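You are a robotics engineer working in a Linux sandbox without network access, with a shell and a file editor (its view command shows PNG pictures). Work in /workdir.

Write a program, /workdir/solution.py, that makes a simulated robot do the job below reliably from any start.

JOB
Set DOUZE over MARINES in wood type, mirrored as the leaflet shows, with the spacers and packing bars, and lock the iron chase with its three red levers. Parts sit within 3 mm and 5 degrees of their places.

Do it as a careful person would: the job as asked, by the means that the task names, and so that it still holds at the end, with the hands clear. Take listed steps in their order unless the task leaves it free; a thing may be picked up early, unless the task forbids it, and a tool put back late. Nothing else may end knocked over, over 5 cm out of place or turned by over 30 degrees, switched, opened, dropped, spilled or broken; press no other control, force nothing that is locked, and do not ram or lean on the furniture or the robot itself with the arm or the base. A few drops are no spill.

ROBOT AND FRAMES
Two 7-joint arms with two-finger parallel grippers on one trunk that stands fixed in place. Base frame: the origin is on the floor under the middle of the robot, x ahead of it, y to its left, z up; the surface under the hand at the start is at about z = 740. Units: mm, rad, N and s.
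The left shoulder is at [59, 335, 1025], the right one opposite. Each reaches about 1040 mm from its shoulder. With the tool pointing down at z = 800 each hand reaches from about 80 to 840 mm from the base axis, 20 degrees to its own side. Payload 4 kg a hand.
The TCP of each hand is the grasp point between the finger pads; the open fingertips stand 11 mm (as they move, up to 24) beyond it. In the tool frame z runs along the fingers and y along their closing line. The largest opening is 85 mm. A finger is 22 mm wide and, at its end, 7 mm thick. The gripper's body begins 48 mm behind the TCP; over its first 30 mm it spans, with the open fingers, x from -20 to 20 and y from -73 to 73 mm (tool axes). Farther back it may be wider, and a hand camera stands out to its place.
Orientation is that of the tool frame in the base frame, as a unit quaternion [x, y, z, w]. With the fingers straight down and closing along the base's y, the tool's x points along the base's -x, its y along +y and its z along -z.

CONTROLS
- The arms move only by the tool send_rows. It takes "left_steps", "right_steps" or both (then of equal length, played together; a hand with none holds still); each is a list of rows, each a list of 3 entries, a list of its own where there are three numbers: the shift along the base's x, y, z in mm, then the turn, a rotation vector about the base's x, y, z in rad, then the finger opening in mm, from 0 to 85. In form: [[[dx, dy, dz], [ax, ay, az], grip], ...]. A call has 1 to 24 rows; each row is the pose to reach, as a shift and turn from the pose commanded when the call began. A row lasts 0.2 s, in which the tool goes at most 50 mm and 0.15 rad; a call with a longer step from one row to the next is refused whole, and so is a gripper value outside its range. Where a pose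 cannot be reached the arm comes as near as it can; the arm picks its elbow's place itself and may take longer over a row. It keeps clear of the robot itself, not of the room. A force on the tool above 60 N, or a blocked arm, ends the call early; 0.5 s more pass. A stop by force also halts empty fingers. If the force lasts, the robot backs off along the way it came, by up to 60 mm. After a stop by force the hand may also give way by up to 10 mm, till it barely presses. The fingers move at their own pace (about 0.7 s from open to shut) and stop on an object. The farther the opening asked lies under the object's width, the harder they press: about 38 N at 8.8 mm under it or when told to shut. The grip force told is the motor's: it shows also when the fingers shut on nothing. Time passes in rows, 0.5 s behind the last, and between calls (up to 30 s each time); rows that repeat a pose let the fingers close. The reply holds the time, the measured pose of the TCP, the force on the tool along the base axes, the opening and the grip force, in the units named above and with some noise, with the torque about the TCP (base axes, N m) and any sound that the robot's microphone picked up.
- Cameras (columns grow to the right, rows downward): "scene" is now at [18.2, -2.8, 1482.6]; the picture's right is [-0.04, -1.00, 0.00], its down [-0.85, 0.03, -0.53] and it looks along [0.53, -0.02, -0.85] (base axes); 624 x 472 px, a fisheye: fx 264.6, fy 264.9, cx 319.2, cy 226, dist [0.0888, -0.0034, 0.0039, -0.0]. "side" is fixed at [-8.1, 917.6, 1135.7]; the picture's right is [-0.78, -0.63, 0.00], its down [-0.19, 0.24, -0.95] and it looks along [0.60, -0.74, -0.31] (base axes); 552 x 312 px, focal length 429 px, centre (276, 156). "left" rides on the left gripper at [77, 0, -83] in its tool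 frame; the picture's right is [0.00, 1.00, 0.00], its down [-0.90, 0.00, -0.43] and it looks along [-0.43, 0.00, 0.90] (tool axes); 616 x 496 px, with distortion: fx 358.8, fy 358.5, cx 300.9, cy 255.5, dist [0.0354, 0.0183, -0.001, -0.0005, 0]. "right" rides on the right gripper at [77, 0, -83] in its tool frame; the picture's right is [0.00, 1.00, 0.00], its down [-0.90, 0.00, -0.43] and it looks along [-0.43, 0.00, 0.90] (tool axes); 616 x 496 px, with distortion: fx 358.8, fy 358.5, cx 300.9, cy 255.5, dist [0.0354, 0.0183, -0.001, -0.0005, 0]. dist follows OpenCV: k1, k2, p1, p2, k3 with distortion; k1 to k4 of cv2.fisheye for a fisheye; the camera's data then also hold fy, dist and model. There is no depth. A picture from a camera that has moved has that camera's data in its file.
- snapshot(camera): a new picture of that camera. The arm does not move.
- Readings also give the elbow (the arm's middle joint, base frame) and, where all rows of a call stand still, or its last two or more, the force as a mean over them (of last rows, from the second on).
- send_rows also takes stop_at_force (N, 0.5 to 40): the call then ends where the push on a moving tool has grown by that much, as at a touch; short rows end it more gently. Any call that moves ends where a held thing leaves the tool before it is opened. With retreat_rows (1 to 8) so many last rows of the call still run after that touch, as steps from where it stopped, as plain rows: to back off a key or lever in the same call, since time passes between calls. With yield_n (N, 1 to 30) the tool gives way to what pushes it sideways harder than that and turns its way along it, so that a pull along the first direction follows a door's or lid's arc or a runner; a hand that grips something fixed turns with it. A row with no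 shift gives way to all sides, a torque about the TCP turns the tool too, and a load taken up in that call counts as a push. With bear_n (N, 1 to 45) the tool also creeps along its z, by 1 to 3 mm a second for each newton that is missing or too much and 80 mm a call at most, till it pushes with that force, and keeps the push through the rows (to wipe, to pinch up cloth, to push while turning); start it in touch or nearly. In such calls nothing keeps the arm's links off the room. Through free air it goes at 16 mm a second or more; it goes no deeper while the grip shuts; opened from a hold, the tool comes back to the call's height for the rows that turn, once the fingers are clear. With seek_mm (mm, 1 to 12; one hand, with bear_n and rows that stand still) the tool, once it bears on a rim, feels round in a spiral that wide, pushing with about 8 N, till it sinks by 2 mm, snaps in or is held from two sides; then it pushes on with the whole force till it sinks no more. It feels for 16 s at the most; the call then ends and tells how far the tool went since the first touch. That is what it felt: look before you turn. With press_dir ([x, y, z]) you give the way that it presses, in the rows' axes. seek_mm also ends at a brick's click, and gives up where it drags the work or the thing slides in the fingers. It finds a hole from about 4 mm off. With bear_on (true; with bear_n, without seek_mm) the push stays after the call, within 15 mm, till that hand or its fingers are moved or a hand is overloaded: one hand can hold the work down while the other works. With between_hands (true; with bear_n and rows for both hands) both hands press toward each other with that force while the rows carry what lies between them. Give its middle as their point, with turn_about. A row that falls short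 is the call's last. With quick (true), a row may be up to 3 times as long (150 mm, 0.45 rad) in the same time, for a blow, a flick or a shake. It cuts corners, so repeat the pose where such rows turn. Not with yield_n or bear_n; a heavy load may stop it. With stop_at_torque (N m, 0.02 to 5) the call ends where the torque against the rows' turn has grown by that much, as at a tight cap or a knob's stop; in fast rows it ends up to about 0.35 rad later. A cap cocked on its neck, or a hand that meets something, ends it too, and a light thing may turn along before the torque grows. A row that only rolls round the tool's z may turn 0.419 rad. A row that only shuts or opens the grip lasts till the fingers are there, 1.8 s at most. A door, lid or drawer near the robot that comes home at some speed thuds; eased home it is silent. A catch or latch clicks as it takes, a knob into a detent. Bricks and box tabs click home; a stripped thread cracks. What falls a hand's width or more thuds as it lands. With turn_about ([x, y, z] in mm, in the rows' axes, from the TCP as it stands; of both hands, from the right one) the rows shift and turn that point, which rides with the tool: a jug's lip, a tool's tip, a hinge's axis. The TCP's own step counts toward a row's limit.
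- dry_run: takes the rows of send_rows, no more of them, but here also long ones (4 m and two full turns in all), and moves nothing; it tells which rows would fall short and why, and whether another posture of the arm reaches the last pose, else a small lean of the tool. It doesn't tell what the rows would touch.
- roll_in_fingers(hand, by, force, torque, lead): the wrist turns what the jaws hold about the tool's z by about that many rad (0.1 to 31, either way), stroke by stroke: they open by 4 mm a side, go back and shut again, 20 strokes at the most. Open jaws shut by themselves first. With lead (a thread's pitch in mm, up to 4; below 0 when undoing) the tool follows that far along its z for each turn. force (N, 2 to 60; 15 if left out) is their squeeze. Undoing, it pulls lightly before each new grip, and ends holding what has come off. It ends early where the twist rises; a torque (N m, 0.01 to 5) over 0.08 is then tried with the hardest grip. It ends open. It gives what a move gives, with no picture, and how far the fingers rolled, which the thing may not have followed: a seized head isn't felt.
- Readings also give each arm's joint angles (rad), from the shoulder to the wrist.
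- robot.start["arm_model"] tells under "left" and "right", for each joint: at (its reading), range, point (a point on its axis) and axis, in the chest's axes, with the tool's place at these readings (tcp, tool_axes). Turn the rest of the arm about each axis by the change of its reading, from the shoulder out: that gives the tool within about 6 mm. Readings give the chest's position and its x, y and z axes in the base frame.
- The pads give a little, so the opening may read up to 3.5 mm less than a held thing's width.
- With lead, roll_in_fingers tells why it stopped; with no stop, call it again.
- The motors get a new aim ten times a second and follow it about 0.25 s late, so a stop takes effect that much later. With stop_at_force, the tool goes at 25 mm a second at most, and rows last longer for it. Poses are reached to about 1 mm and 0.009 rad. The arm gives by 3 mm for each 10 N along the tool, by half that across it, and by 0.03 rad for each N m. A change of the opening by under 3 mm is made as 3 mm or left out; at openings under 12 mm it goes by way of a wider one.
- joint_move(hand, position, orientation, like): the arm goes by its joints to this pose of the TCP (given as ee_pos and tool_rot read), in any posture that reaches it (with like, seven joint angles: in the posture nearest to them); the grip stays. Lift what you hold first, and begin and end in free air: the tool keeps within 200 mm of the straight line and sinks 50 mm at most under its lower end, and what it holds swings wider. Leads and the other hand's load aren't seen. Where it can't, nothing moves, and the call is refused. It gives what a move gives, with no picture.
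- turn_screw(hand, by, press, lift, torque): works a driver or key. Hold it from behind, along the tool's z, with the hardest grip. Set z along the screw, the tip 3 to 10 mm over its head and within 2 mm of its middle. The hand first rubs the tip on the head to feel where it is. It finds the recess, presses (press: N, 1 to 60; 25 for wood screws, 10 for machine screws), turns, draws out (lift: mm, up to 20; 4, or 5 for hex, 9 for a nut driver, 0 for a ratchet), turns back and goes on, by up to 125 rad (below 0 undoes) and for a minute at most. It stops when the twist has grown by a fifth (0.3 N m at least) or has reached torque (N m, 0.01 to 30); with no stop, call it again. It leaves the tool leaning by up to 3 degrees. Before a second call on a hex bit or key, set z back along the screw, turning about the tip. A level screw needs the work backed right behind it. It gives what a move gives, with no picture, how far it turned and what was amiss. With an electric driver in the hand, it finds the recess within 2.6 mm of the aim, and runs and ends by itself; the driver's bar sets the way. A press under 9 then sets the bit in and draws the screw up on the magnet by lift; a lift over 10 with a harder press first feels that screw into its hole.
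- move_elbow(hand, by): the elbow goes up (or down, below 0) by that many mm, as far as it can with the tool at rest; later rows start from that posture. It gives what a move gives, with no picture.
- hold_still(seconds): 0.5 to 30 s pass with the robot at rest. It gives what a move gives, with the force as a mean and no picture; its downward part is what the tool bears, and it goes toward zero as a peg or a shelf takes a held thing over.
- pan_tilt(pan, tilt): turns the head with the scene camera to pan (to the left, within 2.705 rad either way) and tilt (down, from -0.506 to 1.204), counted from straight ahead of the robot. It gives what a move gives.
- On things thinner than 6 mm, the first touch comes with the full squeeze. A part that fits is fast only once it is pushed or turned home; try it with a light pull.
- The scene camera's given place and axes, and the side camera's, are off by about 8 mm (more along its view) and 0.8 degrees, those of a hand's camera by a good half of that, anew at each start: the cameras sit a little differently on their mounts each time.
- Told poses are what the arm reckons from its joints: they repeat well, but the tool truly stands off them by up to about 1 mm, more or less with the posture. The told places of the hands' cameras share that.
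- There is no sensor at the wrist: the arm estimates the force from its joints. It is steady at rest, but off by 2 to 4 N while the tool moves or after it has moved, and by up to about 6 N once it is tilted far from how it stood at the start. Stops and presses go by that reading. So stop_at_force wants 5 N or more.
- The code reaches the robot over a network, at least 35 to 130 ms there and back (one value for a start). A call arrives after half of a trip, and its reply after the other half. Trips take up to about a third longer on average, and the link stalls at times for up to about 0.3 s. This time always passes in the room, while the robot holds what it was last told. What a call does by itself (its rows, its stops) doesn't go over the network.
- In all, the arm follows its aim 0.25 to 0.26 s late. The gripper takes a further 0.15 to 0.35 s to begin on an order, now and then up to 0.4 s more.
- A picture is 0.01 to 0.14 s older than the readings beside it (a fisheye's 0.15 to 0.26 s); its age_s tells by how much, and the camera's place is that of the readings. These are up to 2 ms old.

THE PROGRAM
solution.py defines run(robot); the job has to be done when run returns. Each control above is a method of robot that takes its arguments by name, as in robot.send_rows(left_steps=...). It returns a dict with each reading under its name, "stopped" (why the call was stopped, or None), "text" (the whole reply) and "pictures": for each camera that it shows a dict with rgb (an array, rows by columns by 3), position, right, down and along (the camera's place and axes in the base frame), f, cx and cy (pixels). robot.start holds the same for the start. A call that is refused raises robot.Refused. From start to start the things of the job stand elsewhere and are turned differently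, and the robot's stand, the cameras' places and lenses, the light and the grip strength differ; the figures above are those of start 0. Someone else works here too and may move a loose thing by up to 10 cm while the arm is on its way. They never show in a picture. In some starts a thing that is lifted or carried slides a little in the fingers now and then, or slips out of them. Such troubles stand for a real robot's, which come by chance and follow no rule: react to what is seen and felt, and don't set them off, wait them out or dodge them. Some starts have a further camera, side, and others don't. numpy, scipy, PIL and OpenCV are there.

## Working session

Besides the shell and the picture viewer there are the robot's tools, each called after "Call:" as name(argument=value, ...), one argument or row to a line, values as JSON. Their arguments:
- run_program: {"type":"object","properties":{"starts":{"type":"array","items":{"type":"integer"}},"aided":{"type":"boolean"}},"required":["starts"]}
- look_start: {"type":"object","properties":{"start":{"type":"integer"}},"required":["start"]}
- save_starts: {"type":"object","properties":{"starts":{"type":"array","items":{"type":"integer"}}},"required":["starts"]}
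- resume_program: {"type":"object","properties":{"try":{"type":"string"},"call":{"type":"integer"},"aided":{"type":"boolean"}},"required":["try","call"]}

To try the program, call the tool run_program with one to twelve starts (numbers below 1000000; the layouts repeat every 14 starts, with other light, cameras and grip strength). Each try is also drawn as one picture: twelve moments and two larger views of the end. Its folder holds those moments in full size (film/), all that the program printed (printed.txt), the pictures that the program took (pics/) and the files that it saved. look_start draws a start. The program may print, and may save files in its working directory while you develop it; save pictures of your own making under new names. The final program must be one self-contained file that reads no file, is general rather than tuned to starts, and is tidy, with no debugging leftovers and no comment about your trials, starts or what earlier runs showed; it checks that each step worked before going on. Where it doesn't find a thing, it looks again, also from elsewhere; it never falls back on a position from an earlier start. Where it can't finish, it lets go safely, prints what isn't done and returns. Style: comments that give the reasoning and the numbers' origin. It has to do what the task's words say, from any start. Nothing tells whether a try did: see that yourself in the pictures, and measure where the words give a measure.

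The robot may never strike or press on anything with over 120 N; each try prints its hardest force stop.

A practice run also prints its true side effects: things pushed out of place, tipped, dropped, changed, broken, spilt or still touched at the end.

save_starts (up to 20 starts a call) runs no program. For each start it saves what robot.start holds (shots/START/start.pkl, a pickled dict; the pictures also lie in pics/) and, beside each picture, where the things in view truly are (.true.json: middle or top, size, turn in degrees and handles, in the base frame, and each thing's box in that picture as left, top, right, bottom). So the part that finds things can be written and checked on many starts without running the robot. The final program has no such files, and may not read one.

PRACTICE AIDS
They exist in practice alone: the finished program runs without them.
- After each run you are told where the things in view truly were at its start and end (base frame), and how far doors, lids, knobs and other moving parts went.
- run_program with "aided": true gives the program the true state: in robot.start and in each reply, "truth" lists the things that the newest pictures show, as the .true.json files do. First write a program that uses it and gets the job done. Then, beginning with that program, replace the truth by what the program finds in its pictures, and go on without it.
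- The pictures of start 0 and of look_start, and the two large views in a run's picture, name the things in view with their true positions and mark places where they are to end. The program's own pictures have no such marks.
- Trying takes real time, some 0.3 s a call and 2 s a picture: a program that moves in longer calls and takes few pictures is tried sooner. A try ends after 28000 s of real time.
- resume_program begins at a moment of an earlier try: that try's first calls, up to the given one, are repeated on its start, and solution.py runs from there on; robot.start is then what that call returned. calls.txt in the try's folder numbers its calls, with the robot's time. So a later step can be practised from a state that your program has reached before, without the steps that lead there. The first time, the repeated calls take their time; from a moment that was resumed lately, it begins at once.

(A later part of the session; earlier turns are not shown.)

```bash
cd /workdir; cat src/h_plan.py
```

```text
# ------------------------------------------------------------------- the forme

# The leaflet's order: line by line from the far rail, each from the right rail on,
# and last the short bar against the ends of the lines.
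LINES = (("spacer", *"DOUZE", "spacer"), ("strip",), tuple("MARINES"), ("long bar",))
NEEDED = {"short bar", *itertools.chain(*LINES)}
HALF_TURN = turn(z=np.pi)


@dataclass(frozen=True)
class Slot:
    kind: str
    u: float
    v: float

    def pose(self, chase, du=0.0, dv=0.0):
        return chase.pose @ shift(self.u + du, self.v + dv, SIZES[self.kind][2] / 2)

    def error(self, chase, part):
        """How far a part lies from this slot, along u and v, and how far it is turned."""
        local = inverse(self.pose(chase)) @ part.pose
        twist = yaw_of(local)
        return local[:2, 3], wrap(twist) if len(senses(self.kind)) == 1 else wrap(2 * twist) / 2

    def within_pushing(self, chase, part):
        """Whether a part lies on the stone so that pushes can bring it into this slot."""
        error, twist = self.error(chase, part)
        return (part.upright and abs(part.bottom - chase.pose[2, 3]) < 3 and abs(twist) < 0.3
                and error.min() > -3 and error.min() < 16 and error.max() < 45)

    def slack(self):
        """How far off it may be left, along u and v. The cams close up the bars' last 6 mm."""
        return np.array({"short bar": (5.5, 2.0), "long bar": (2.0, 5.5)}.get(self.kind, (2.0, 2.0)))

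    def ways(self):
        """How the part can be set down with room for the fingers: the axis they close
        along (0 for u), where they grip along the other, how far short of the slot
        (du, dv) it lands, and a cost. A finger needs 13 mm, 2.5 to let go and some to spare."""
        if self.kind == "strip":
            return [(1, grip, (6, 22), abs(grip) / 100) for grip in (0, 25, -25, 50, -50)]
        # The cams leave no room beside the bars, so each is held by the end that
        # sticks out past the type, and then pushed in lengthwise.
        if self.kind == "long bar":
            return [(1, 85, (21, 3), 0)]
        if self.kind == "short bar":
            return [(0, 36, (3, 33), 0)]
        sideways = [(0, 0, (21, 7), 0.15), (0, 5, (21, 7), 0.3), (0, 5, (19, 8), 0.4)]
        if self.v < 36:
            return [(1, 2, (7, 21), 0), *sideways, (0, 3, (21, 13), 0.6)]
        # In the second line the cams leave no room to push from the near side, save
        # for R and S if they land beyond the levers' tips.
        return sideways + [(1, 2, (17, 19), 1.5), (0, 3, (21, 13), 0.6)] * (self.kind in ("R", "S"))


def forme():
    slots, v = [], 0
    for line in LINES:
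        u = 0
        for kind in line:
            width, depth, _ = SIZES[kind]
            slots.append(Slot(kind, u + width / 2, v + depth / 2))
            u += width
        v += depth
    width, depth, _ = SIZES["short bar"]
    return slots + [Slot("short bar", u + width / 2, depth / 2)]


SLOTS = forme()


def senses(kind):
    """The turns that leave a part looking the same."""
    return [np.eye(4)] if kind in GLYPHS and kind not in "INO" else [np.eye(4), HALF_TURN]


# -------------------------------------------------------- planning a hand's work

LIFT = 62.0             # over the table: clear of the levers and of letters on the stone (43 mm)
HOVER = 87.0            # over a grasp: from here the hand's camera shows the part
RELEASE = 5.0           # the fingers open by this much to let go
TIP_HEIGHT = 3.0        # over the floor; the arm's height is known to about 1 mm
LEANS = np.radians((0, 10, -10, 20, -20, 30, -30, 40, -40))
STEEP_LEANS = np.radians((0, 12, -12, 24, -24, 35, -35, 45, -45, 55, -55))
SKEW = np.radians(25)   # by so much the shutting pads may have to turn a part


@dataclass
class Transfer:
    """One pick and place."""
    arm: Arm
    part: Box
    pick: np.ndarray        # the hand's pose as it grips
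    hold: np.ndarray        # the part's pose in the tool frame from then on
    width: float            # of the part between the fingers
    cost: float
    slant: float = 0.0      # how much wider it may seem to pads that do not lie flat on it
    opening: float = None   # of the fingers on the way in
    place: np.ndarray = None
    release: float = None   # the opening to let go
    sidle: tuple = (0, 0, 0)    # the way it is slid over the stone before that
    onward: object = None   # the other hand's transfer, if the place is in the air

    @property
    def landed(self):
        return self.part.at(self.place @ self.hold)

    @property
    def holds(self):
        """Whether the part is between the fingers; the pads may give by 3.5 mm."""
        return -3.5 < self.arm.gap - self.width < 2 + self.slant


def grasp(part, closing, along, lean, cant=0.0):
    """The hand's pose to take a part across a level direction, off its middle by some
    way. A lean about that direction keeps the pads flat on the part; a cant to the
    side does not."""
    width = width_along(part, closing)
    fingers, closing = apply(turn(*np.cross(UP, closing) * cant) @ turn(*closing * lean), [-UP, closing])
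    pose = np.eye(4)
    pose[:3, :3] = np.stack([np.cross(closing, fingers), closing, fingers], 1)
    tip = TIP_HEIGHT + PAD_WIDTH / 2 * abs(pose[2, 0]) + (width / 2 + 14) * abs(closing[2])
    held = (tip + min(part.height, 20)) / 2       # the middle of what the pads cover
    point = np.r_[part.centre[:2], part.bottom + held] + along
    pose[:3, 3] = point + fingers * ((tip - held) / fingers[2] - tip_reach(width))
    return pose


def width_along(part, direction):
    return float(np.abs(direction @ part.pose[:3, :3]) @ part.size)


def hand_room(bench, pose, gap, floor, without=None):
    """The hand's least distance from the things that stand above a floor."""
    points = apply(pose, hand_points(round(gap)))
    if points[:, 2].min() < floor + 1:
        return -1.0
    return clearance(points, bench.obstacles(floor, without))


def part_room(bench, part, without):
    return clearance(part.surface(), bench.obstacles(part.bottom, without))


def awkwardness(arm, pose):
    """A cost for leaning, for crossing to the other side, for the last bit of reach, and
    for being like a pose that has brought this arm trouble."""
    radius, bearing, _, _, *lean = arm.posture(pose)
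    return (2 * np.hypot(*lean) + 0.5 * max(-arm.sign * bearing, 0) + max(radius - 660, 0) / 200
            + arm.misgivings(pose))


def fit_fingers(bench, transfer):
    """Choose the opening that leaves the fingers most room between the part and its
    neighbours. Tells whether that is enough; being tight adds to the cost."""
    rooms = []
    for spare in (14, 10, 7):       # both fingers' distance from the part, together
        opening = min(transfer.width + transfer.slant + spare, OPEN)
        rooms.append((hand_room(bench, transfer.pick, opening, bench.floor_under(transfer.part.centre)),
                      opening))
        if not -3 < rooms[-1][0] < spare / 2 - 2:
            break
    room, transfer.opening = max(rooms)
    transfer.cost += 0.3 * max(5 - room, 0)
    return room > 1.5


def best_transfer(bench, options, also=lambda transfer: True):
    """The cheapest transfer that keeps clear at both ends."""
    best = None
    for option in sorted(options, key=lambda option: option.cost):
        if best and option.cost >= best.cost:
            break
        if option.opening or fit_fingers(bench, option):
            part, floor = option.part, bench.floor_under(option.landed.centre)
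            room = min(part_room(bench, option.landed, part),
                       hand_room(bench, option.place, option.release, floor, part))
            option.cost += 0.4 * max(4 - room, 0)
            if (room > 1.5 and (not best or option.cost < best.cost)
                    and hand_room(bench, shift(*option.sidle) @ option.place, option.release, floor, part) > 1.5
                    and also(option)):
                best = option
    return best


def plan_setting(bench, arms, part, slot):
    """A transfer that lands an upright part in the chase, ready to be pushed into its slot."""
    chase, options = bench.chase, []
    for axis, grip, short, cost in slot.ways():
        landed, width = part.at(slot.pose(chase, *short)), part.size[axis]
        if part_room(bench, landed, part) < 1.5:
            continue
        # A short way is slid on the side where no finger is; the last 2.5 mm by feel.
        sidle = -chase.pose[:3, 1 - axis] * (short[1 - axis] - 2.5) * (short[1 - axis] < 10)
        for flip, lean, sense in itertools.product((1, -1), LEANS, senses(part.kind)):
            place = grasp(landed, flip * chase.pose[:3, axis], grip * chase.pose[:3, 1 - axis], lean)
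            hold = inverse(place) @ landed.pose
            pick = part.pose @ sense @ inverse(hold)
            # A hand that already hovers there has had its close look.
            options += [Transfer(arm, part, pick, hold, width,
                                 cost + awkwardness(arm, pick) + awkwardness(arm, place) / 2
                                 + min(apart(raised(pick, HOVER), arm.pose), 30) / 100,
                                 place=place, release=width + RELEASE, sidle=sidle)
                        for arm in arms if arm.reaches(pick, place, raised(pick, HOVER), raised(place, LIFT))]
    return best_transfer(bench, options)


def grips(bench, arms, part, dearest=np.inf):
    """The ways to take a part where it lies, the easy ones first. Where it is far out or
    hemmed in, the hand leans far over, or comes canted or askew and squares the part up
    as it shuts."""
    ways = []
    for axis, flip in itertools.product(range(3), (1, -1)):
        width = part.size[axis]
        if abs(part.pose[2, axis]) < 0.5 and width < OPEN - 5:
            closing = flip * part.pose[:3, axis]
            end = np.cross(UP, closing) * max(width_along(part, np.cross(UP, closing)) / 2 - 6, 7)
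            # Canted more, the higher pad would get under 4 mm of the part, or the part
            # would be let go at over two thirds of the angle at which it topples.
            most = min(np.arcsin(max(min(part.height, 20) - TIP_HEIGHT - 4, 0) / (width + 14)),
                       np.arctan2(width, part.height) * 2 / 3)
            ways += [(2 * abs(lean) + 2 * abs(cant) + 4 * abs(skew) + 0.5 * abs(share),
                      closing, width, end * share, lean, most * cant, skew)
                     for lean, cant, skew, share in itertools.product(
                         STEEP_LEANS, (0, 0.6, -0.6, 1, -1), (0, SKEW, -SKEW), (0, 0.5, -0.5, 1, -1))]
    for cost, closing, width, along, lean, cant, skew in sorted(ways, key=lambda way: way[0]):
        if cost > dearest:
            return
        square, spin = grasp(part, closing, along, lean, cant), about(part.centre + along, turn(z=skew))
        pick = spin @ square
        slant = (width + PAD_WIDTH * abs(np.sin(skew))) / np.cos(skew) - width + 12 * abs(np.sin(cant))
        for arm in arms:
            if arm.reaches(pick, raised(pick, HOVER)):
                grip = Transfer(arm, part, pick, inverse(square) @ part.pose, width,
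                                cost + awkwardness(arm, pick) - 2 * abs(lean), slant)
                if fit_fingers(bench, grip) and not (
                        skew and part_room(bench, part.at(spin @ part.pose), part) < 1):
                    yield grip


def free_spots(bench, part):
    """Places on the table before the chase with the most room round them, nearest first."""
    things = [box for box in bench.things(part) if box.kind != "rail"]
    middle = bench.chase.middle - STONE_HEIGHT * UP
    spots = middle + np.array(list(itertools.product(range(-290, -59, 23), range(-400, 401, 25), [0])))
    room = np.min([box.distance(spots + 10 * UP) for box in things], axis=0)
    wanted = max(part.size) / 2 + 60
    order = np.argsort(np.maximum(wanted - room, 0) + np.linalg.norm(spots - part.centre, axis=1) / 40
                       + np.maximum(400 - spots[:, 0], 0) / 3)
    chosen = []
    for spot in spots[order]:
        if all(np.linalg.norm(spot - other) > 90 for other in chosen + [part.centre]):
            chosen.append(spot)
            if len(chosen) == 4:
                break
    return chosen


def landings(grip, spots, roll=np.eye(4)):
    """The transfers that set a gripped part down on these spots, after a roll."""
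    arm, hold = grip.arm, grip.hold
    hand = roll @ grip.pick
    if (hand @ hold)[2, 2] < -0.5 and grip.part.kind not in GLYPHS:
        hold = hold @ turn(x=np.pi)         # a plain part has no upside
    resting = grip.part.at(hand @ hold)
    for (rank, spot), yaw in itertools.product(enumerate(spots), np.radians(np.arange(0, 360, 45))):
        place = shift(*spot + UP * resting.height / 2) @ turn(z=yaw) @ shift(*-resting.centre) @ hand
        if arm.reaches(place, raised(place, LIFT)):
            yield replace(grip, hold=hold, place=place, release=grip.opening,
                          cost=grip.cost + awkwardness(arm, place) / 2 + 0.15 * rank)


def first_fit(bench, offers, also=lambda transfer: True):
    """The best transfer from the first few offers that hold any; each offer is a grip's
    landings."""
    offers = filter(None, map(list, offers))
    for _ in range(8):
        if best := best_transfer(bench, itertools.chain(*itertools.islice(offers, 6)), also):
            return best
    return None


def plan_shifting(bench, arms, part, also=lambda transfer: True):
    """A transfer to a free spot of the table, for a part that is hemmed in or far out."""
    spots = free_spots(bench, part)
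    return first_fit(bench, (landings(grip, spots) for grip in grips(bench, arms, part)), also)


def plan_rolling(bench, arms, part):
    """A transfer that gives a fallen part a quarter turn toward upright: it is taken with
    the hand leaning far to one side and set down with the hand leaning to the other."""
    def offers():
        for grip, way in itertools.product(grips(bench, arms, part, 2.5), (1, -1)):
            roll = turn(*grip.pick[:3, 1] * way * np.pi / 2)
            up = (roll @ part.pose)[2, 2]
            if (not grip.slant and (roll @ grip.pick)[2, 2] < -0.5
                    and (up if part.kind in GLYPHS else abs(up)) > part.pose[2, 2] + 0.5):
                yield landings(grip, spots, roll)
    spots = free_spots(bench, part)
    return first_fit(bench, offers())


MEETING = shift(450, 0, TABLE_Z + 190)      # in easy reach of both hands
STANDOFF = shift(z=-60)                     # a hand comes and goes along its fingers there


def plan_handover(bench, arms, part):
    """A long bar that lies flat cannot be gripped from end to end and rolled. So one hand
    holds it up, canted by 45 degrees, and the other takes it canted the other way."""
    spots = free_spots(bench, part)
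    for give, flip, closing in itertools.product(grips(bench, arms, part, 0.3), (0, np.pi), (1, -1)):
        taker = next(arm for arm in arms if arm is not give.arm)
        cant = turn(x=-give.arm.sign * np.pi / 4)
        place = MEETING @ cant @ turn(z=flip) @ DOWN
        bar = part.at(place @ give.hold)
        level = about(bar.centre, cant)
        end = np.copysign(65, bar.centre[0] - place[0, 3])
        pick = inverse(level) @ raised(grasp(bar.at(level @ bar.pose), closing * np.array([0, 1.0, 0]),
                                             np.array([end, 0, 0]), 0), 2)
        if (abs((pick - place)[0, 3]) > 90 and give.arm.reaches(place, place @ STANDOFF)
                and taker.reaches(pick, pick @ STANDOFF)):
            take = Transfer(taker, part, pick, inverse(pick) @ bar.pose, min(part.size), 0,
                            opening=min(part.size) + 24)
            if onward := best_transfer(bench, landings(take, spots, cant)):
                return replace(give, place=place, release=give.width + 24, onward=onward)
    return None


def plan_advancing(bench, arms, part, slot):
    """A transfer from where a part lies that gets the job further."""
    if part.upright:
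        return plan_setting(bench, arms, part, slot)
    return (plan_handover if max(part.size) > OPEN else plan_rolling)(bench, arms, part)


def plan_fetching(bench, arms, parts, slot):
    """The next transfer that brings one of these parts nearer to its slot. If none can go
    on from where it lies, one goes to a better place, or a neighbour makes room."""
    def staging(bench, part):
        verdicts = {}       # many grips lead to the same landing

        def leads_on(option):
            key = tuple(np.round(option.landed.pose, 1).flat)
            if key not in verdicts:
                verdicts[key] = bool(plan_advancing(bench.without(part), arms, option.landed, slot))
            return verdicts[key]
        return plan_shifting(bench, arms, part, leads_on)
    direct = [transfer for part in parts if (transfer := plan_advancing(bench, arms, part, slot))]
    if direct:
        return min(direct, key=lambda transfer: transfer.cost)
    for part in parts:
        if transfer := staging(bench, part):
            return transfer
    for part, other in itertools.product(parts, bench.loose):
        if other is not part and other.kind in NEEDED and clearance(part.surface(), [other]) < 30:
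            if staging(bench.without(other), part) and (transfer := plan_shifting(bench, arms, other)):
                return transfer
    raise Setback(f"no way to take the {slot.kind}")


@dataclass
class Push:
    arm: Arm
    start: np.ndarray
    direction: np.ndarray
    distance: float         # from the start until the part is where it is wanted


RUN_UP = 4.0


def plan_push(bench, arms, part, direction, distance):
    """A push with the flat side of the shut fingertips, low and on the middle of the face
    if there is room, else from above the rails and cams."""
    across, floor = np.cross(UP, direction), part.bottom
    face = np.r_[part.centre[:2], floor] - direction * width_along(part, direction) / 2
    pads = np.vstack([box.surface(3.0) for box in finger_boxes(SHUT) if box.kind == "pad"])
    options = []
    for flip, ahead, aside in itertools.product((0, np.pi), np.radians((0, 8, 16, 24)),
                                                np.radians((0, 10, -10))):
        pose = turn(x=aside, y=-ahead) @ turn(z=np.arctan2(*direction[1::-1]) + flip) @ DOWN
        if pose[:3, 2] @ direction < -0.03:      # a trailing tip would push at the top edge
            continue
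        points = apply(pose, pads)
        end_face = points[pads[:, 2] == pads[:, 2].max()]
        edge = end_face[end_face @ direction > (end_face @ direction).max() - 1].mean(0)
        lead = np.r_[edge[:2], points[:, 2].min()]
        for height, side in itertools.product((2.5, RAIL_HEIGHT + 1.5), (0, 3, -3, 6, -6)):
            # Pushed higher up than its own length, a part would topple.
            if height + edge[2] - lead[2] > min(14.5, 0.8 * width_along(part, direction)):
                continue
            start = shift(*face - RUN_UP * direction + side * across + height * UP - lead) @ pose
            end = shift(*direction * (RUN_UP + distance)) @ start
            options += [(awkwardness(arm, start) + 0.1 * abs(side) + 0.05 * height
                         + np.linalg.norm(start[:3, 3] - arm.pose[:3, 3]).clip(0, 300) / 500
                         + 0.05 * abs(arm.posture(start)[3] - arm.posture(arm.pose)[3]),
                         Push(arm, start, direction, RUN_UP + distance))
                        for arm in arms if arm.reaches(end, raised(start, LIFT))]
    best = (np.inf, None)
    for cost, push in sorted(options, key=lambda option: option[0]):
        if cost >= best[0]:
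            break
        # At the end the fingers may well touch the neighbours too.
        room = min(hand_room(bench, shift(*direction * way) @ push.start, SHUT, floor, part)
                   for way in np.linspace(0, max(push.distance - 4, 0), 4))
        if room > 1.2:
            best = min(best, (cost + 0.4 * max(3.5 - room, 0), push), key=lambda option: option[0])
    return best[1]


LEVER_GRIP = 30.0       # from the pivot; the pads' 14 mm then stay on the lever


def plan_swing(bench, arms, index):
    """An arm, and a function that gives its hand's pose for the lever at any angle."""
    chase, options = bench.chase, []
    pads = np.vstack([box.surface(3.0) for box in finger_boxes(SHUT) if box.kind == "pad"])
    for flip, ahead in itertools.product((0, np.pi), np.radians((0, 7, 14))):
        def pose_at(turned, flip=flip, ahead=ahead):
            frame = chase.lever_frame(index, turned)
            pose = turn(y=-ahead) @ turn(z=yaw_of(frame) + np.pi / 2 + flip) @ DOWN
            points = apply(pose, pads)
            low = points[points[:, 2] < points[:, 2].min() + 8] @ frame[:3, :3]
            lead = [low[:, 0].mean(), low[:, 1].max(), low[:, 2].min()]
            return shift(*apply(frame, np.subtract([LEVER_GRIP, -LEVER_WIDTH / 2, LEVER_TOP - 7.5],
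                                                   lead))) @ pose
        path = [pose_at(turned) for turned in np.linspace(-0.3, LEVER_SWING + 0.35, 12)]
        options += [(max(awkwardness(arm, pose) for pose in path), arm, pose_at) for arm in arms
                    if arm.reaches(*path, raised(path[0], LIFT), raised(path[-1], LIFT))
                    and np.ptp([arm.posture(pose)[3] for pose in path]) < np.pi]
    if not options:
        raise Stuck("a lever is out of reach")
    return min(options, key=lambda option: option[0])[1:]
```

```bash
cd /workdir; cat src/i_job.py
```

```text
# ---------------------------------------------------------------------- the job

SIGHT = np.array([0.0, -0.2, 1.0]) / np.hypot(0.2, 1.0)     # in the picture, above the fingers
FIELD = (0.65, 0.3)     # how far from there the picture is free, as tangents across and up


class Job:
    def __init__(self, robot):
        self.robot = robot
        self.arms = [Arm(robot, "left"), Arm(robot, "right")]
        self.bench = None
        self.focus = None       # where the part in work was last known to be
        self.errand = None      # the arm that last set out, and its goal
        self.stubborn = []      # slots whose parts pushing does not bring home

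    # ------------------------------------------------------------ getting about

    def aloft(self, arm, pose):
        """The pose, lifted if need be until hand and load clear all that lies about."""
        lowest = apply(pose, arm.bulk())[:, 2].min()
        return raised(pose, max(self.bench.table_z + LIFT - lowest, 0))

    def go(self, arm, goal):
        """Straight up, and then over to the goal."""
        start = self.aloft(arm, arm.pose)
        climb = between(arm.pose, start, 12) if start[2, 3] > arm.pose[2, 3] + 2 else []
        path = climb + arm.route(start, goal, self.bench.things())
        arm.mind_wall(goal)
        arm.follow(path)

    def park(self, arm):
        """Draw a hand back to its own side, out of the other's way and the head's view."""
        if apart(arm.rest, arm.pose) > 20:
            self.go(arm, arm.rest)

    def travel(self, arm, goal, grip=None):
        for other in self.arms:
            if other is not arm:
                self.park(other)
        if grip is not None:
            # The fingers must not change their opening among the parts.
            if self.aloft(arm, arm.pose)[2, 3] > arm.pose[2, 3] + 18:
                arm.move((self.aloft(arm, arm.pose), 12))
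            arm.grip = grip
        self.errand = arm, goal
        self.go(arm, goal)

    def look_at(self, target, distance, arms=None, yaws=None, extent=(), sidestep=0.0):
        """A picture of a spot, and of the points of its extent, from as nearly straight
        above as a hand can get. A sidestep twists the hand from where it is, for a
        second look from another side and out of the glare."""
        options, points = [], np.vstack([target, *extent])
        for arm in arms or self.arms:
            outward = np.arctan2(*(target - arm.shoulder)[1::-1])
            here = arm.posture(arm.pose)
            sight = arm.camera[:3, :3] @ SIGHT
            for yaw, lean in itertools.product(yaws or np.radians(np.arange(0, 360, 30)),
                                               np.radians((0, 12, 24, 36, 48, -15))):
                pose = turn(z=outward) @ turn(y=-lean) @ turn(z=yaw - outward) @ DOWN
                pose = shift(*target - apply(pose, arm.camera[:3, 3] + distance * sight)) @ pose
                if arm.reaches(pose):
                    there = arm.posture(pose)
                    slant = np.arccos(-pose[2, :3] @ sight)
                    seen = apply(inverse(pose @ arm.camera), points)
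                    outside = np.abs(seen[:, :2] / seen[:, 2:] - SIGHT[:2]) > FIELD
                    cost = (3 * max(slant, 0.3) + abs(lean) + 0.5 * abs(there[1]) + 2 * outside.any()
                            + (0.2 + sidestep / 2) * abs(abs(there[3] - here[3]) - sidestep)
                            + min(np.linalg.norm((pose - arm.pose)[:3, 3]), 300) / 600)
                    options.append((cost, arm, pose))
        for _, arm, pose in sorted(options, key=lambda option: option[0]):
            hand = apply(pose, arm.bulk())
            ray = np.linspace(apply(pose, arm.camera[:3, 3]), target, 12)
            if (hand[:, 2].min() > self.bench.table_z + LIFT - 7
                    and clearance(np.vstack([hand, ray]), self.bench.tall) > 15):
                self.travel(arm, pose)
                return arm.look()
        raise Setback("no hand can look at that spot")

    def look_at_parts(self, *parts, sidestep=0.0):
        corners = np.vstack([part.corners() for part in parts])
        low, high = corners.min(0), corners.max(0)
        return self.look_at((low + high) / 2, 180 + 0.35 * max(np.linalg.norm(high - low) - 60, 0),
                            extent=corners, sidestep=sidestep)

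    # ---------------------------------------------------------- finding the way

    def overview(self, pan=0.0, tilt=0.85):
        self.robot.pan_tilt(pan=pan, tilt=tilt)
        self.robot.hold_still(seconds=0.5)      # the head's pictures lag by a quarter second
        return View(self.robot.snapshot(camera="scene")["pictures"]["scene"])

    def find_fixtures(self):
        """What stands on the table, roughly, with the head's camera. Gives the spots
        that look like wood."""
        for arm in self.arms:
            arm.untangle()
        ahead = shift(680, -100, TABLE_Z + STONE_HEIGHT) @ turn(z=np.pi / 2)
        for pan, tilt in ((0.0, 0.85), (0.25, 0.95), (-0.25, 0.75)):
            view = self.overview(pan, tilt)
            chase, chase_score = Chase.find(view, ahead, (240, 320, 0.6))
            leaflet, leaflet_score = find_leaflet(view, chase)
            if min(chase_score, leaflet_score) > 0.45:
                spots, tall = find_patches(view, chase, leaflet)
                self.bench = Bench(chase, [leaflet, *tall])
                for arm in self.arms:
                    arm.wall = chase.middle[1] - WALL
                return np.reshape(spots, (-1, 3))
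        raise Stuck("the chase and the leaflet were not found")

    def gauge(self, arm):
        """Seat a hand's camera and find the chase as this arm reckons it."""
        chase, views = self.bench.chase, []
        arm.grip = SHUT
        # Turning the hand tells the camera's shift from the chase's; looking from both
        # ends tells the camera's roll from the chase's turn.
        for degrees, distance, u, v in ((0, 280, 114, 64), (30, 220, 0, 110), (75, 230, 230, 110),
                                        (120, 240, 10, 40), (165, 220, 220, 50), (205, 240, 0, 110),
                                        (245, 220, 230, 100), (280, 240, 60, 70)):
            try:
                views.append(self.look_at(apply(chase.pose, [u, v, 0]), distance, [arm],
                                          [arm.sign * np.radians(degrees)]))
            except Setback:
                continue
        if len(views) < 4:
            raise Setback("too few views of the chase")
        found = Chase.find(views[0], chase.pose, (48, 48, 0.12))[0]
        pose = calibrate(views, found.pose)[1]
        pose[2, 3] = self.touch_stone(arm, pose)
        arm.mount, pose, misfit = calibrate(views, pose)
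        if misfit > 1.0:
            raise Setback("the pictures of the chase do not agree")
        arm.tint = Chase(pose).table_tint(views)
        return pose

    def touch_stone(self, arm, chase_pose):
        """The height of the stone, by a touch in the empty middle of the chase."""
        for lean, flip in itertools.product(np.radians((0, 8, 16, 24)), (np.pi, 0)):
            pose = turn(y=-lean) @ turn(z=flip) @ DOWN
            tips = apply(pose, hand_points(SHUT))[:, 2].min()
            pose = shift(*apply(chase_pose, [INNER[0] / 2 + 30 * arm.sign, 65, -tips])) @ pose
            if arm.reaches(pose, raised(pose, 50)):
                self.travel(arm, raised(pose, 50), SHUT)
                if not (arm.feel(8, (raised(pose, 4), 4)) or arm.feel(7, (raised(pose, -25), 1))):
                    raise Setback("the stone was not felt")
                return apply(arm.pose, hand_points(SHUT))[:, 2].min()
        raise Stuck("the chase is out of reach")

    def get_bearings(self):
        spots = self.find_fixtures()
        poses = [self.persist(3, self.gauge, arm) for arm in self.arms]
        found = [Chase(pose) for pose in poses]
        chase = Chase(poses[0] @ about([INNER[0] / 2, INNER[1] / 2, 0],
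                                       turn(z=wrap(yaw_of(poses[1]) - yaw_of(poses[0])) / 2)))
        for arm, own in zip(self.arms, found):
            arm.offset = chase.middle - own.middle
        # The head camera's error is much the same round the chase as at it.
        error = shift(*chase.middle - self.bench.chase.middle)
        self.bench = Bench(chase, [box.at(error @ box.pose) for box in self.bench.tall])
        return apply(error, spots)

    # -------------------------------------------------------- finding the parts

    def inspect(self, spot, distance, radius, **options):
        """Look at a spot, if a hand can, and note what lies round it."""
        bench = self.bench
        floor = bench.floor_under(spot)
        try:
            view = self.look_at(np.r_[spot[:2], floor + 10], distance, **options)
        except Setback:
            self.recover()
            return None
        if floor == bench.stone_z:
            bench.observe(view, floor, spot, radius)
        bench.observe(view, bench.table_z, spot, radius)
        return view

    def survey(self, spots, enough=lambda: False):
        """Look at all these spots, from right to left, from near enough to read a letter."""
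        spots = spots[np.argsort(spots[:, 1])]
        around = np.array(list(itertools.product((-25, 25), (-25, 25), [0])))
        while len(spots) and not enough():
            aim = spots[np.linalg.norm(spots - spots[0], axis=1) < 150].mean(0)
            view = self.inspect(aim, 270, 280)
            if view is None or not view.shows(spots[0] + around).all():
                view = self.inspect(spots[0], 240, 280)
            spots = spots[1:]
            if view is not None and len(spots):
                spots = spots[~view.shows(spots[:, None] + around).all(1)
                              | (np.linalg.norm(spots - view.eye, axis=1) > 330)
                              | (view.sample(np.float32(view.outline(self.bench.tall)), spots) > 0)]
        self.clear_up(enough)

    def clear_up(self, enough):
        """Look closer, twice if need be, at whatever was not made out or only from afar."""
        for sidestep in (0.0, 2.0):
            for box in sorted(self.bench.loose, key=lambda box: box.centre[1]):
                if not enough() and box in self.bench.loose and box.seen_from > (
                        0 if box.kind == "wood" else 400):
                    long = max(box.size) > 70 or box.seen_from == np.inf
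                    self.inspect(box.centre, 270 if long else 200, 170,
                                 extent=box.corners(), sidestep=sidestep)

    def search(self, kind):
        """Look for a part: round where it last was, on the stone, and at last all over."""
        bench = self.bench

        def found():
            return kind not in bench.note_losses()
        middle = bench.chase.middle - 10 * UP
        if self.focus is not None:
            self.survey(self.focus[None], found)
            self.survey(self.focus + np.array([[0, -90, 0], [-90, 0, 0], [90, 0, 0], [0, 90, 0]]), found)
        if not found():
            self.inspect(middle, 260, 190)
        grid = middle + np.array(list(itertools.product(range(-360, 361, 90), range(-600, 601, 100), [0])))
        self.survey(np.array([spot for spot in grid if bench.chase.within_work_area(spot) and
                              clearance(spot[None], bench.standing()) > 10]), found)
        if not found():
            raise Stuck(f"the {kind} was not found")

    def refit(self, view, part, least=GOOD_MATCH - 0.04):
        """Where a part lies by this picture, starting from where it should be; or None."""
        found, score = match(view, part, self.bench.clutter(part))
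        if part.slot and 0 < score < GOOD_MATCH:
            # Between neighbours few edges show, and a sheen on the wood can mislead the fit.
            unmoved = Window(view, part, self.bench.clutter(part)).likeness(part.pose)
            found, score = (part, unmoved) if unmoved > score else (found, score)
        return self.bench.swap(part, found) if score > least else None

    def right_way_round(self, view, part):
        """S and Z are nearly the same upside down (Z to 0.3 mm), so it may take more than
        one look until one way fits clearly better."""
        ways, lead = [part, part.at(part.pose @ HALF_TURN)], 0.0
        for looks in range(4):
            if looks:
                view = self.look_at_parts(part, sidestep=1.5)
            scores = [match(view, way, self.bench.clutter(part), (1.5, 0.4))[1] for way in ways]
            lead += scores[0] - scores[1]
            if abs(lead) > 0.005:
                break
        return self.bench.swap(part, ways[int(lead < 0)])

    # ------------------------------------------------------------ moving a part

    def grip(self, transfer):
        """Shut the fingers on a part. Gives its pose in the tool frame."""
        arm, part = transfer.arm, transfer.part
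        arm.set_grip(transfer.width - 12)       # 9 mm under the width gives the full grip
        if not transfer.holds:
            arm.set_grip(transfer.opening)
            raise Setback(f"the fingers did not close on the {part.kind}")
        # The pads have centred the part between them and squared it up.
        missed = apply(inverse(arm.pose), transfer.pick[:3, 3])
        hold = shift(missed[0], 0, missed[2]) @ transfer.hold
        arm.load = apply(hold, box_points(part.size, 12.0))
        return hold

    def take(self, transfer):
        arm, pick = transfer.arm, transfer.pick
        if apart(raised(pick, HOVER), arm.pose) > 10 or arm.grip != transfer.opening:
            self.travel(arm, raised(pick, HOVER), transfer.opening)
        arm.move((raised(pick, 32), 25))
        self.bench.swap(transfer.part, None)
        if arm.feel(9, (raised(pick, 6), 4), (pick, 2)):
            raise Setback("the fingers met something on the way down")
        return self.grip(transfer)

    def hand_over(self, give, hold):
        """Pass the held part to the other hand. Gives its pose in that hand's frame."""
        take = give.onward
        self.travel(give.arm, give.landed.pose @ inverse(hold))
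        if not give.holds:
            raise Setback(f"the {give.part.kind} slipped out")
        take.arm.grip = take.opening
        self.go(take.arm, take.pick @ STANDOFF)
        try:
            if take.arm.feel(9, (take.pick, 3)):
                raise Setback("the fingers met something on the way in")
            hold = self.grip(take)
        except Setback:
            take.arm.move((take.pick @ STANDOFF, 10))
            raise
        give.arm.set_grip(give.release)
        give.arm.load = NO_LOAD
        give.arm.move((give.arm.pose @ STANDOFF, 10))
        return hold

    def lower(self, transfer, place, inward=None):
        """Bring the held part over a place and down until it touches. Tells if it is down.

        A bar has only 3 mm to either side down there, but over the cams there is more
        room. So it comes in farther out, and nudges the type inward before it goes on."""
        arm, legs = transfer.arm, [(raised(place, 4), 4), (raised(place, -1), 1)]
        if inward is not None:
            legs = [(shift(*inward * way + (CAM_HEIGHT + 2) * UP) @ place, step)
                    for way, step in ((-3, 4), (2, 1), (0, 1))] + legs
        self.travel(arm, self.aloft(arm, legs[0][0]))
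        if transfer.holds:
            arm.feel(8, *legs)
        if not transfer.holds:
            raise Setback(f"the {transfer.part.kind} slipped out")
        return arm.pose[2, 3] < place[2, 3] + 7

    def let_go(self, arm, opening, part):
        arm.set_grip(opening)
        arm.load = NO_LOAD
        self.bench.swap(None, part)
        self.focus = part.centre
        arm.move((raised(arm.pose, 26), 7))

    def carry(self, transfer, slot):
        """Take a part and set it down; if that fails, put it back."""
        origin, hold = transfer, self.take(transfer)
        arm, chase = transfer.arm, self.bench.chase
        try:
            if transfer.onward:
                hold, transfer = self.hand_over(transfer, hold), transfer.onward
            arm, landed = transfer.arm, transfer.landed
            among_cams = "bar" in slot.kind and self.bench.floor_under(landed.centre) == self.bench.stone_z
            inward = -chase.pose[:3, slot.slack().argmax()] if among_cams else None
            if not self.lower(transfer, landed.pose @ inverse(hold), inward):
                raise Setback("something lies where the part should go")
            if np.any(transfer.sidle):
                self.sidle(arm, landed.at(arm.pose @ hold), slot)
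        except Setback:
            self.focus = (arm.pose @ hold)[:3, 3]
            if transfer.holds and transfer is origin:
                self.lower(transfer, transfer.pick)
                self.let_go(arm, transfer.opening, transfer.part)
            raise
        missed = (arm.pose @ hold - landed.pose)[:2, 3]
        self.let_go(arm, transfer.release, landed.at(shift(*missed) @ landed.pose))

    def sidle(self, arm, part, slot):
        """Slide the held part over the stone until it touches what it is to lie against,
        on the side where no finger is in the way."""
        chase = self.bench.chase
        axis = int(abs(arm.pose[:3, 1] @ chase.pose[:3, 0]) > 0.7)
        way, direction = slot.error(chase, part)[0][axis], -chase.pose[:3, axis]
        start = raised(arm.pose, 0.5)
        arm.feel(7, (shift(*direction * (way + 1.5)) @ start, 1.2))
        # Let go under pressure, the part would spring away.
        arm.move((shift(*direction * -1.8) @ arm.pose, 1))

    def fetch(self, parts, slot):
        """Plan a transfer, check it by a close look just before, and carry it out."""
        transfer = plan_fetching(self.bench, self.arms, parts, slot)
        arm, part = transfer.arm, transfer.part
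        self.focus = part.centre
        self.travel(arm, raised(transfer.pick, HOVER), transfer.opening)
        view = arm.look()
        if Window(view, part).share_shown() < 0.9:
            view = self.look_at_parts(part)
        self.bench.observe(view, self.bench.floor_under(part.centre), part.centre, 110)
        seen = next((box for box in self.bench.loose if box.kind == part.kind and overlap(box, part)), None)
        if not seen or not (checked := self.refit(view, seen)):
            self.bench.swap(seen, None)
            raise Setback(f"the {part.kind} is not where it was")
        if part.kind in ("S", "Z") and checked.upright:
            checked = self.right_way_round(view, checked)
        if part.kind == slot.kind:
            parts = [checked]
        else:
            parts = [box for box in self.bench.loose if box.kind == slot.kind]
        self.carry(plan_fetching(self.bench, self.arms, parts, slot), slot)

    def push(self, part, direction, distance, overshoot):
        push = plan_push(self.bench, self.arms, part, direction, distance)
        if not push:
            return False
        arm, self.focus = push.arm, part.centre
        self.travel(arm, raised(push.start, LIFT - STONE_HEIGHT), SHUT)
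        if arm.feel(9, (raised(push.start, 5), 4), (push.start, 2)):
            raise Setback("the fingers met something on the way down")
        arm.feel(10, (shift(*direction * max(push.distance - 4, 1)) @ push.start, 3),
                 (shift(*direction * (push.distance + overshoot)) @ push.start, 1))
        gone = (arm.pose - push.start)[:3, 3] @ direction
        # Take the pressure off slowly and wholly before the fingers rise.
        back = shift(*-direction * (RUN_UP + 1)) @ arm.pose
        arm.move((back, 1.3), (back, 1), (raised(back, 26), 9))
        self.bench.swap(part, part.at(shift(*direction * min(gone - RUN_UP, distance)) @ part.pose))
        return True

    def measure(self, slots):
        """Look at the parts in these slots and note where they lie. Glare can spoil one
        picture, so a part counts as gone only after a second one from another side."""
        # Last set comes first: it is the likeliest to lie off, and it hides its neighbours.
        unseen = sorted((part for part in self.bench.parts if part.slot in slots),
                        key=lambda part: -SLOTS.index(part.slot))
        for sidestep in (0.0, 2.0):
            view = self.look_at_parts(*unseen, sidestep=sidestep)
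            unseen = [part for part in unseen if not self.refit(view, part, 0.86 if len(slots) == 1 else 0.75)]
            if not unseen:
                return [part for part in self.bench.parts if part.slot in slots]
        for part in unseen:
            self.bench.swap(part, None)
            self.focus = part.centre
        raise Setback(f"the {unseen[0].kind} is not where it was set")

    def close_up(self, slots):
        """Look and push by turns until the parts in these slots sit home. A push on the
        outermost part closes up those behind it too."""
        bench, chase = self.bench, self.bench.chase
        for pushes in range(5 + len(slots) // 3):
            faults = []
            for part in self.measure(slots):
                error, twist = part.slot.error(chase, part)
                # The measure is good to about 0.8 mm; after three pushes that is conceded.
                excess = (error + abs(twist) * np.divide(part.size[1::-1], 2) - part.slot.slack()
                          - 0.8 * (pushes >= 3))
                faults += [(excess[axis], part, axis, error) for axis in (0, 1) if excess[axis] > 0]
            faults.sort(key=lambda fault: -fault[0])
            # Pressed home while still far off the other way, a part would pivot on a corner.
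            if not any(self.push(part, -chase.pose[:3, axis], max(error[axis], 0),
                                 2.0 if error[1 - axis] < 6 else -1.0) for _, part, axis, error in faults):
                break
        # Where no finger gets in, the bars and the cams will close up a few mm more.
        self.stubborn = stubborn = [part.slot for excess, part, _, _ in faults if excess > 4]
        bench.parts = [replace(part, slot=None) if part.slot in stubborn else
                       part.at(part.slot.pose(chase)) if part.slot in slots else part for part in bench.parts]
        if stubborn:
            self.focus = stubborn[0].pose(chase)[:3, 3]
            raise Setback(f"the {stubborn[0].kind} does not go home")

    def set_part(self, slot):
        """One step toward filling a slot."""
        bench = self.bench
        parts = [box for box in bench.loose if box.kind == slot.kind]
        for part in parts:
            if slot.within_pushing(bench.chase, part) and slot not in self.stubborn:
                bench.swap(part, replace(part, slot=slot))
                return self.close_up([slot])
        self.stubborn = []
        return self.fetch(parts, slot)

    def compose(self):
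        """Fill the slots in their order. The whole forme is checked before each bar goes
        into its narrow place, after any setback, and at the end."""
        bench, setbacks, steps, checked = self.bench, Counter(), Counter(), None
        while True:
            missing = bench.open_slots()
            slot = missing[0] if missing else None
            steps[slot] += 1
            if setbacks[slot] > 8 or steps[slot] > 35:
                raise Stuck(f"the {slot.kind if slot else 'forme'} cannot be brought home")
            try:
                if lost := bench.note_losses():
                    self.search(lost[0])
                elif checked != len(missing) < len(SLOTS) and (not slot or "bar" in slot.kind or setbacks[slot]):
                    self.close_up(SLOTS)
                    checked = len(missing)
                elif slot:
                    self.set_part(slot)
                else:
                    return
            except Setback:
                setbacks[slot] += 1
                checked = None
                arm, goal = self.errand
                arm.troubles.append(goal)
                self.recover()
                bench.note_losses()
                if self.focus is not None:
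                    self.inspect(self.focus, 250, 200)

    # ------------------------------------------------------------------ locking

    def swing(self, index):
        """Push a lever round with the shut fingertips until it goes no further."""
        chase = self.bench.chase
        arm, pose_at = plan_swing(self.bench, self.arms, index)
        pivot = inverse(chase.lever_frame(index, 0))

        def arc(start, end):
            return [pose_at(angle) for angle in np.linspace(start, end, int(abs(end - start) / 0.09) + 2)[1:]]

        def reached():
            here, there = (complex(*apply(pivot, pose[:3, 3])[:2]) for pose in (arm.pose, pose_at(aim)))
            return aim + np.angle(here / there)
        aim = chase.turned[index] - 0.2         # 6 mm short of the lever
        self.travel(arm, raised(pose_at(aim), 35), SHUT)
        if arm.feel(9, (pose_at(aim), 3)):
            raise Setback("the fingers met something on the way down")
        # The arm gives by a degree for each 1.5 N, so it is aimed past the stop bit by bit.
        for goal in LEVER_SWING + np.radians((-6, 2, 8, 14, 20, 26)):
            before = reached()
            stop = arm.play(arc(aim, goal), pose_at(aim), stop_at_force=40)
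            aim = goal
            if stop:
                aim = reached()
            if stop or np.linalg.norm(arm.force) > 42 or (
                    reached() > LEVER_SWING - 0.1 and reached() - before < np.radians(1.6)):
                break
        arm.play(arc(aim, reached() - 0.2), pose_at(aim))

    def read_levers(self):
        chase = self.bench.chase
        levers = [chase.lever(index, turned) for index in range(len(LEVERS)) for turned in (0, 1, 2)]
        view = self.look_at_parts(*levers)
        chase.turned = [chase.read_lever(view, index) for index in range(len(LEVERS))]

    def lock(self):
        chase = self.bench.chase
        self.persist(3, self.read_levers)
        for index, _ in itertools.product(range(len(LEVERS)), range(4)):
            if not chase.locked(index):
                with contextlib.suppress(Stuck):
                    self.persist(1, self.swing, index)
                self.persist(3, self.read_levers)
        if not all(map(chase.locked, range(len(LEVERS)))):
            raise Stuck("a lever does not go home")

    def proof(self):
        """A last look at the locked forme, against the task's 3 mm and 5 degrees."""
        for part in self.measure(SLOTS):
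            error, twist = part.slot.error(self.bench.chase, part)
            if np.linalg.norm(error) > 3 or abs(twist) > np.radians(5):
                raise Stuck(f"the {part.kind} has moved in the locking")

    # --------------------------------------------------------------- after trouble

    def recover(self):
        """Get both hands empty and up, in a posture that can be planned from."""
        for arm in self.arms:
            if len(arm.load) and arm.gap > arm.grip + 3:
                arm.feel(8, (raised(arm.pose, self.bench.table_z - arm.pose[2, 3]), 3))
                arm.set_grip(arm.gap + RELEASE)
            arm.load = NO_LOAD
            arm.play(between(arm.pose, self.aloft(arm, arm.pose), 8))
            if arm.tangled:
                arm.untangle()

    def persist(self, tries, step, *arguments):
        for attempt in range(tries):
            try:
                return step(*arguments)
            except Setback as why:
                self.recover()
                if attempt == tries - 1:
                    raise Stuck(str(why)) from why

    def withdraw(self):
        """Leave with both hands empty and clear of the work."""
        if self.bench:
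            self.recover()
            for arm in self.arms:
                self.persist(2, self.park, arm)

    def left_to_do(self):
        slots = self.bench.open_slots() if self.bench else SLOTS
        levers = sum(not (self.bench and self.bench.chase.locked(index)) for index in range(len(LEVERS)))
        return f"not set: {', '.join(slot.kind for slot in slots) or 'none'}; levers open: {levers}"


def run(robot):
    job = Job(robot)
    try:
        job.survey(job.get_bearings())
        job.compose()
        job.lock()
        job.persist(2, job.proof)
        print("DOUZE over MARINES is set and the chase is locked.")
    except (Stuck, Setback, robot.Refused) as why:
        print(f"Not finished: {why} ({job.left_to_do()}).")
    try:
        job.withdraw()
    except (Stuck, Setback, robot.Refused) as why:
        print(f"A hand is not back at rest: {why}.")
```

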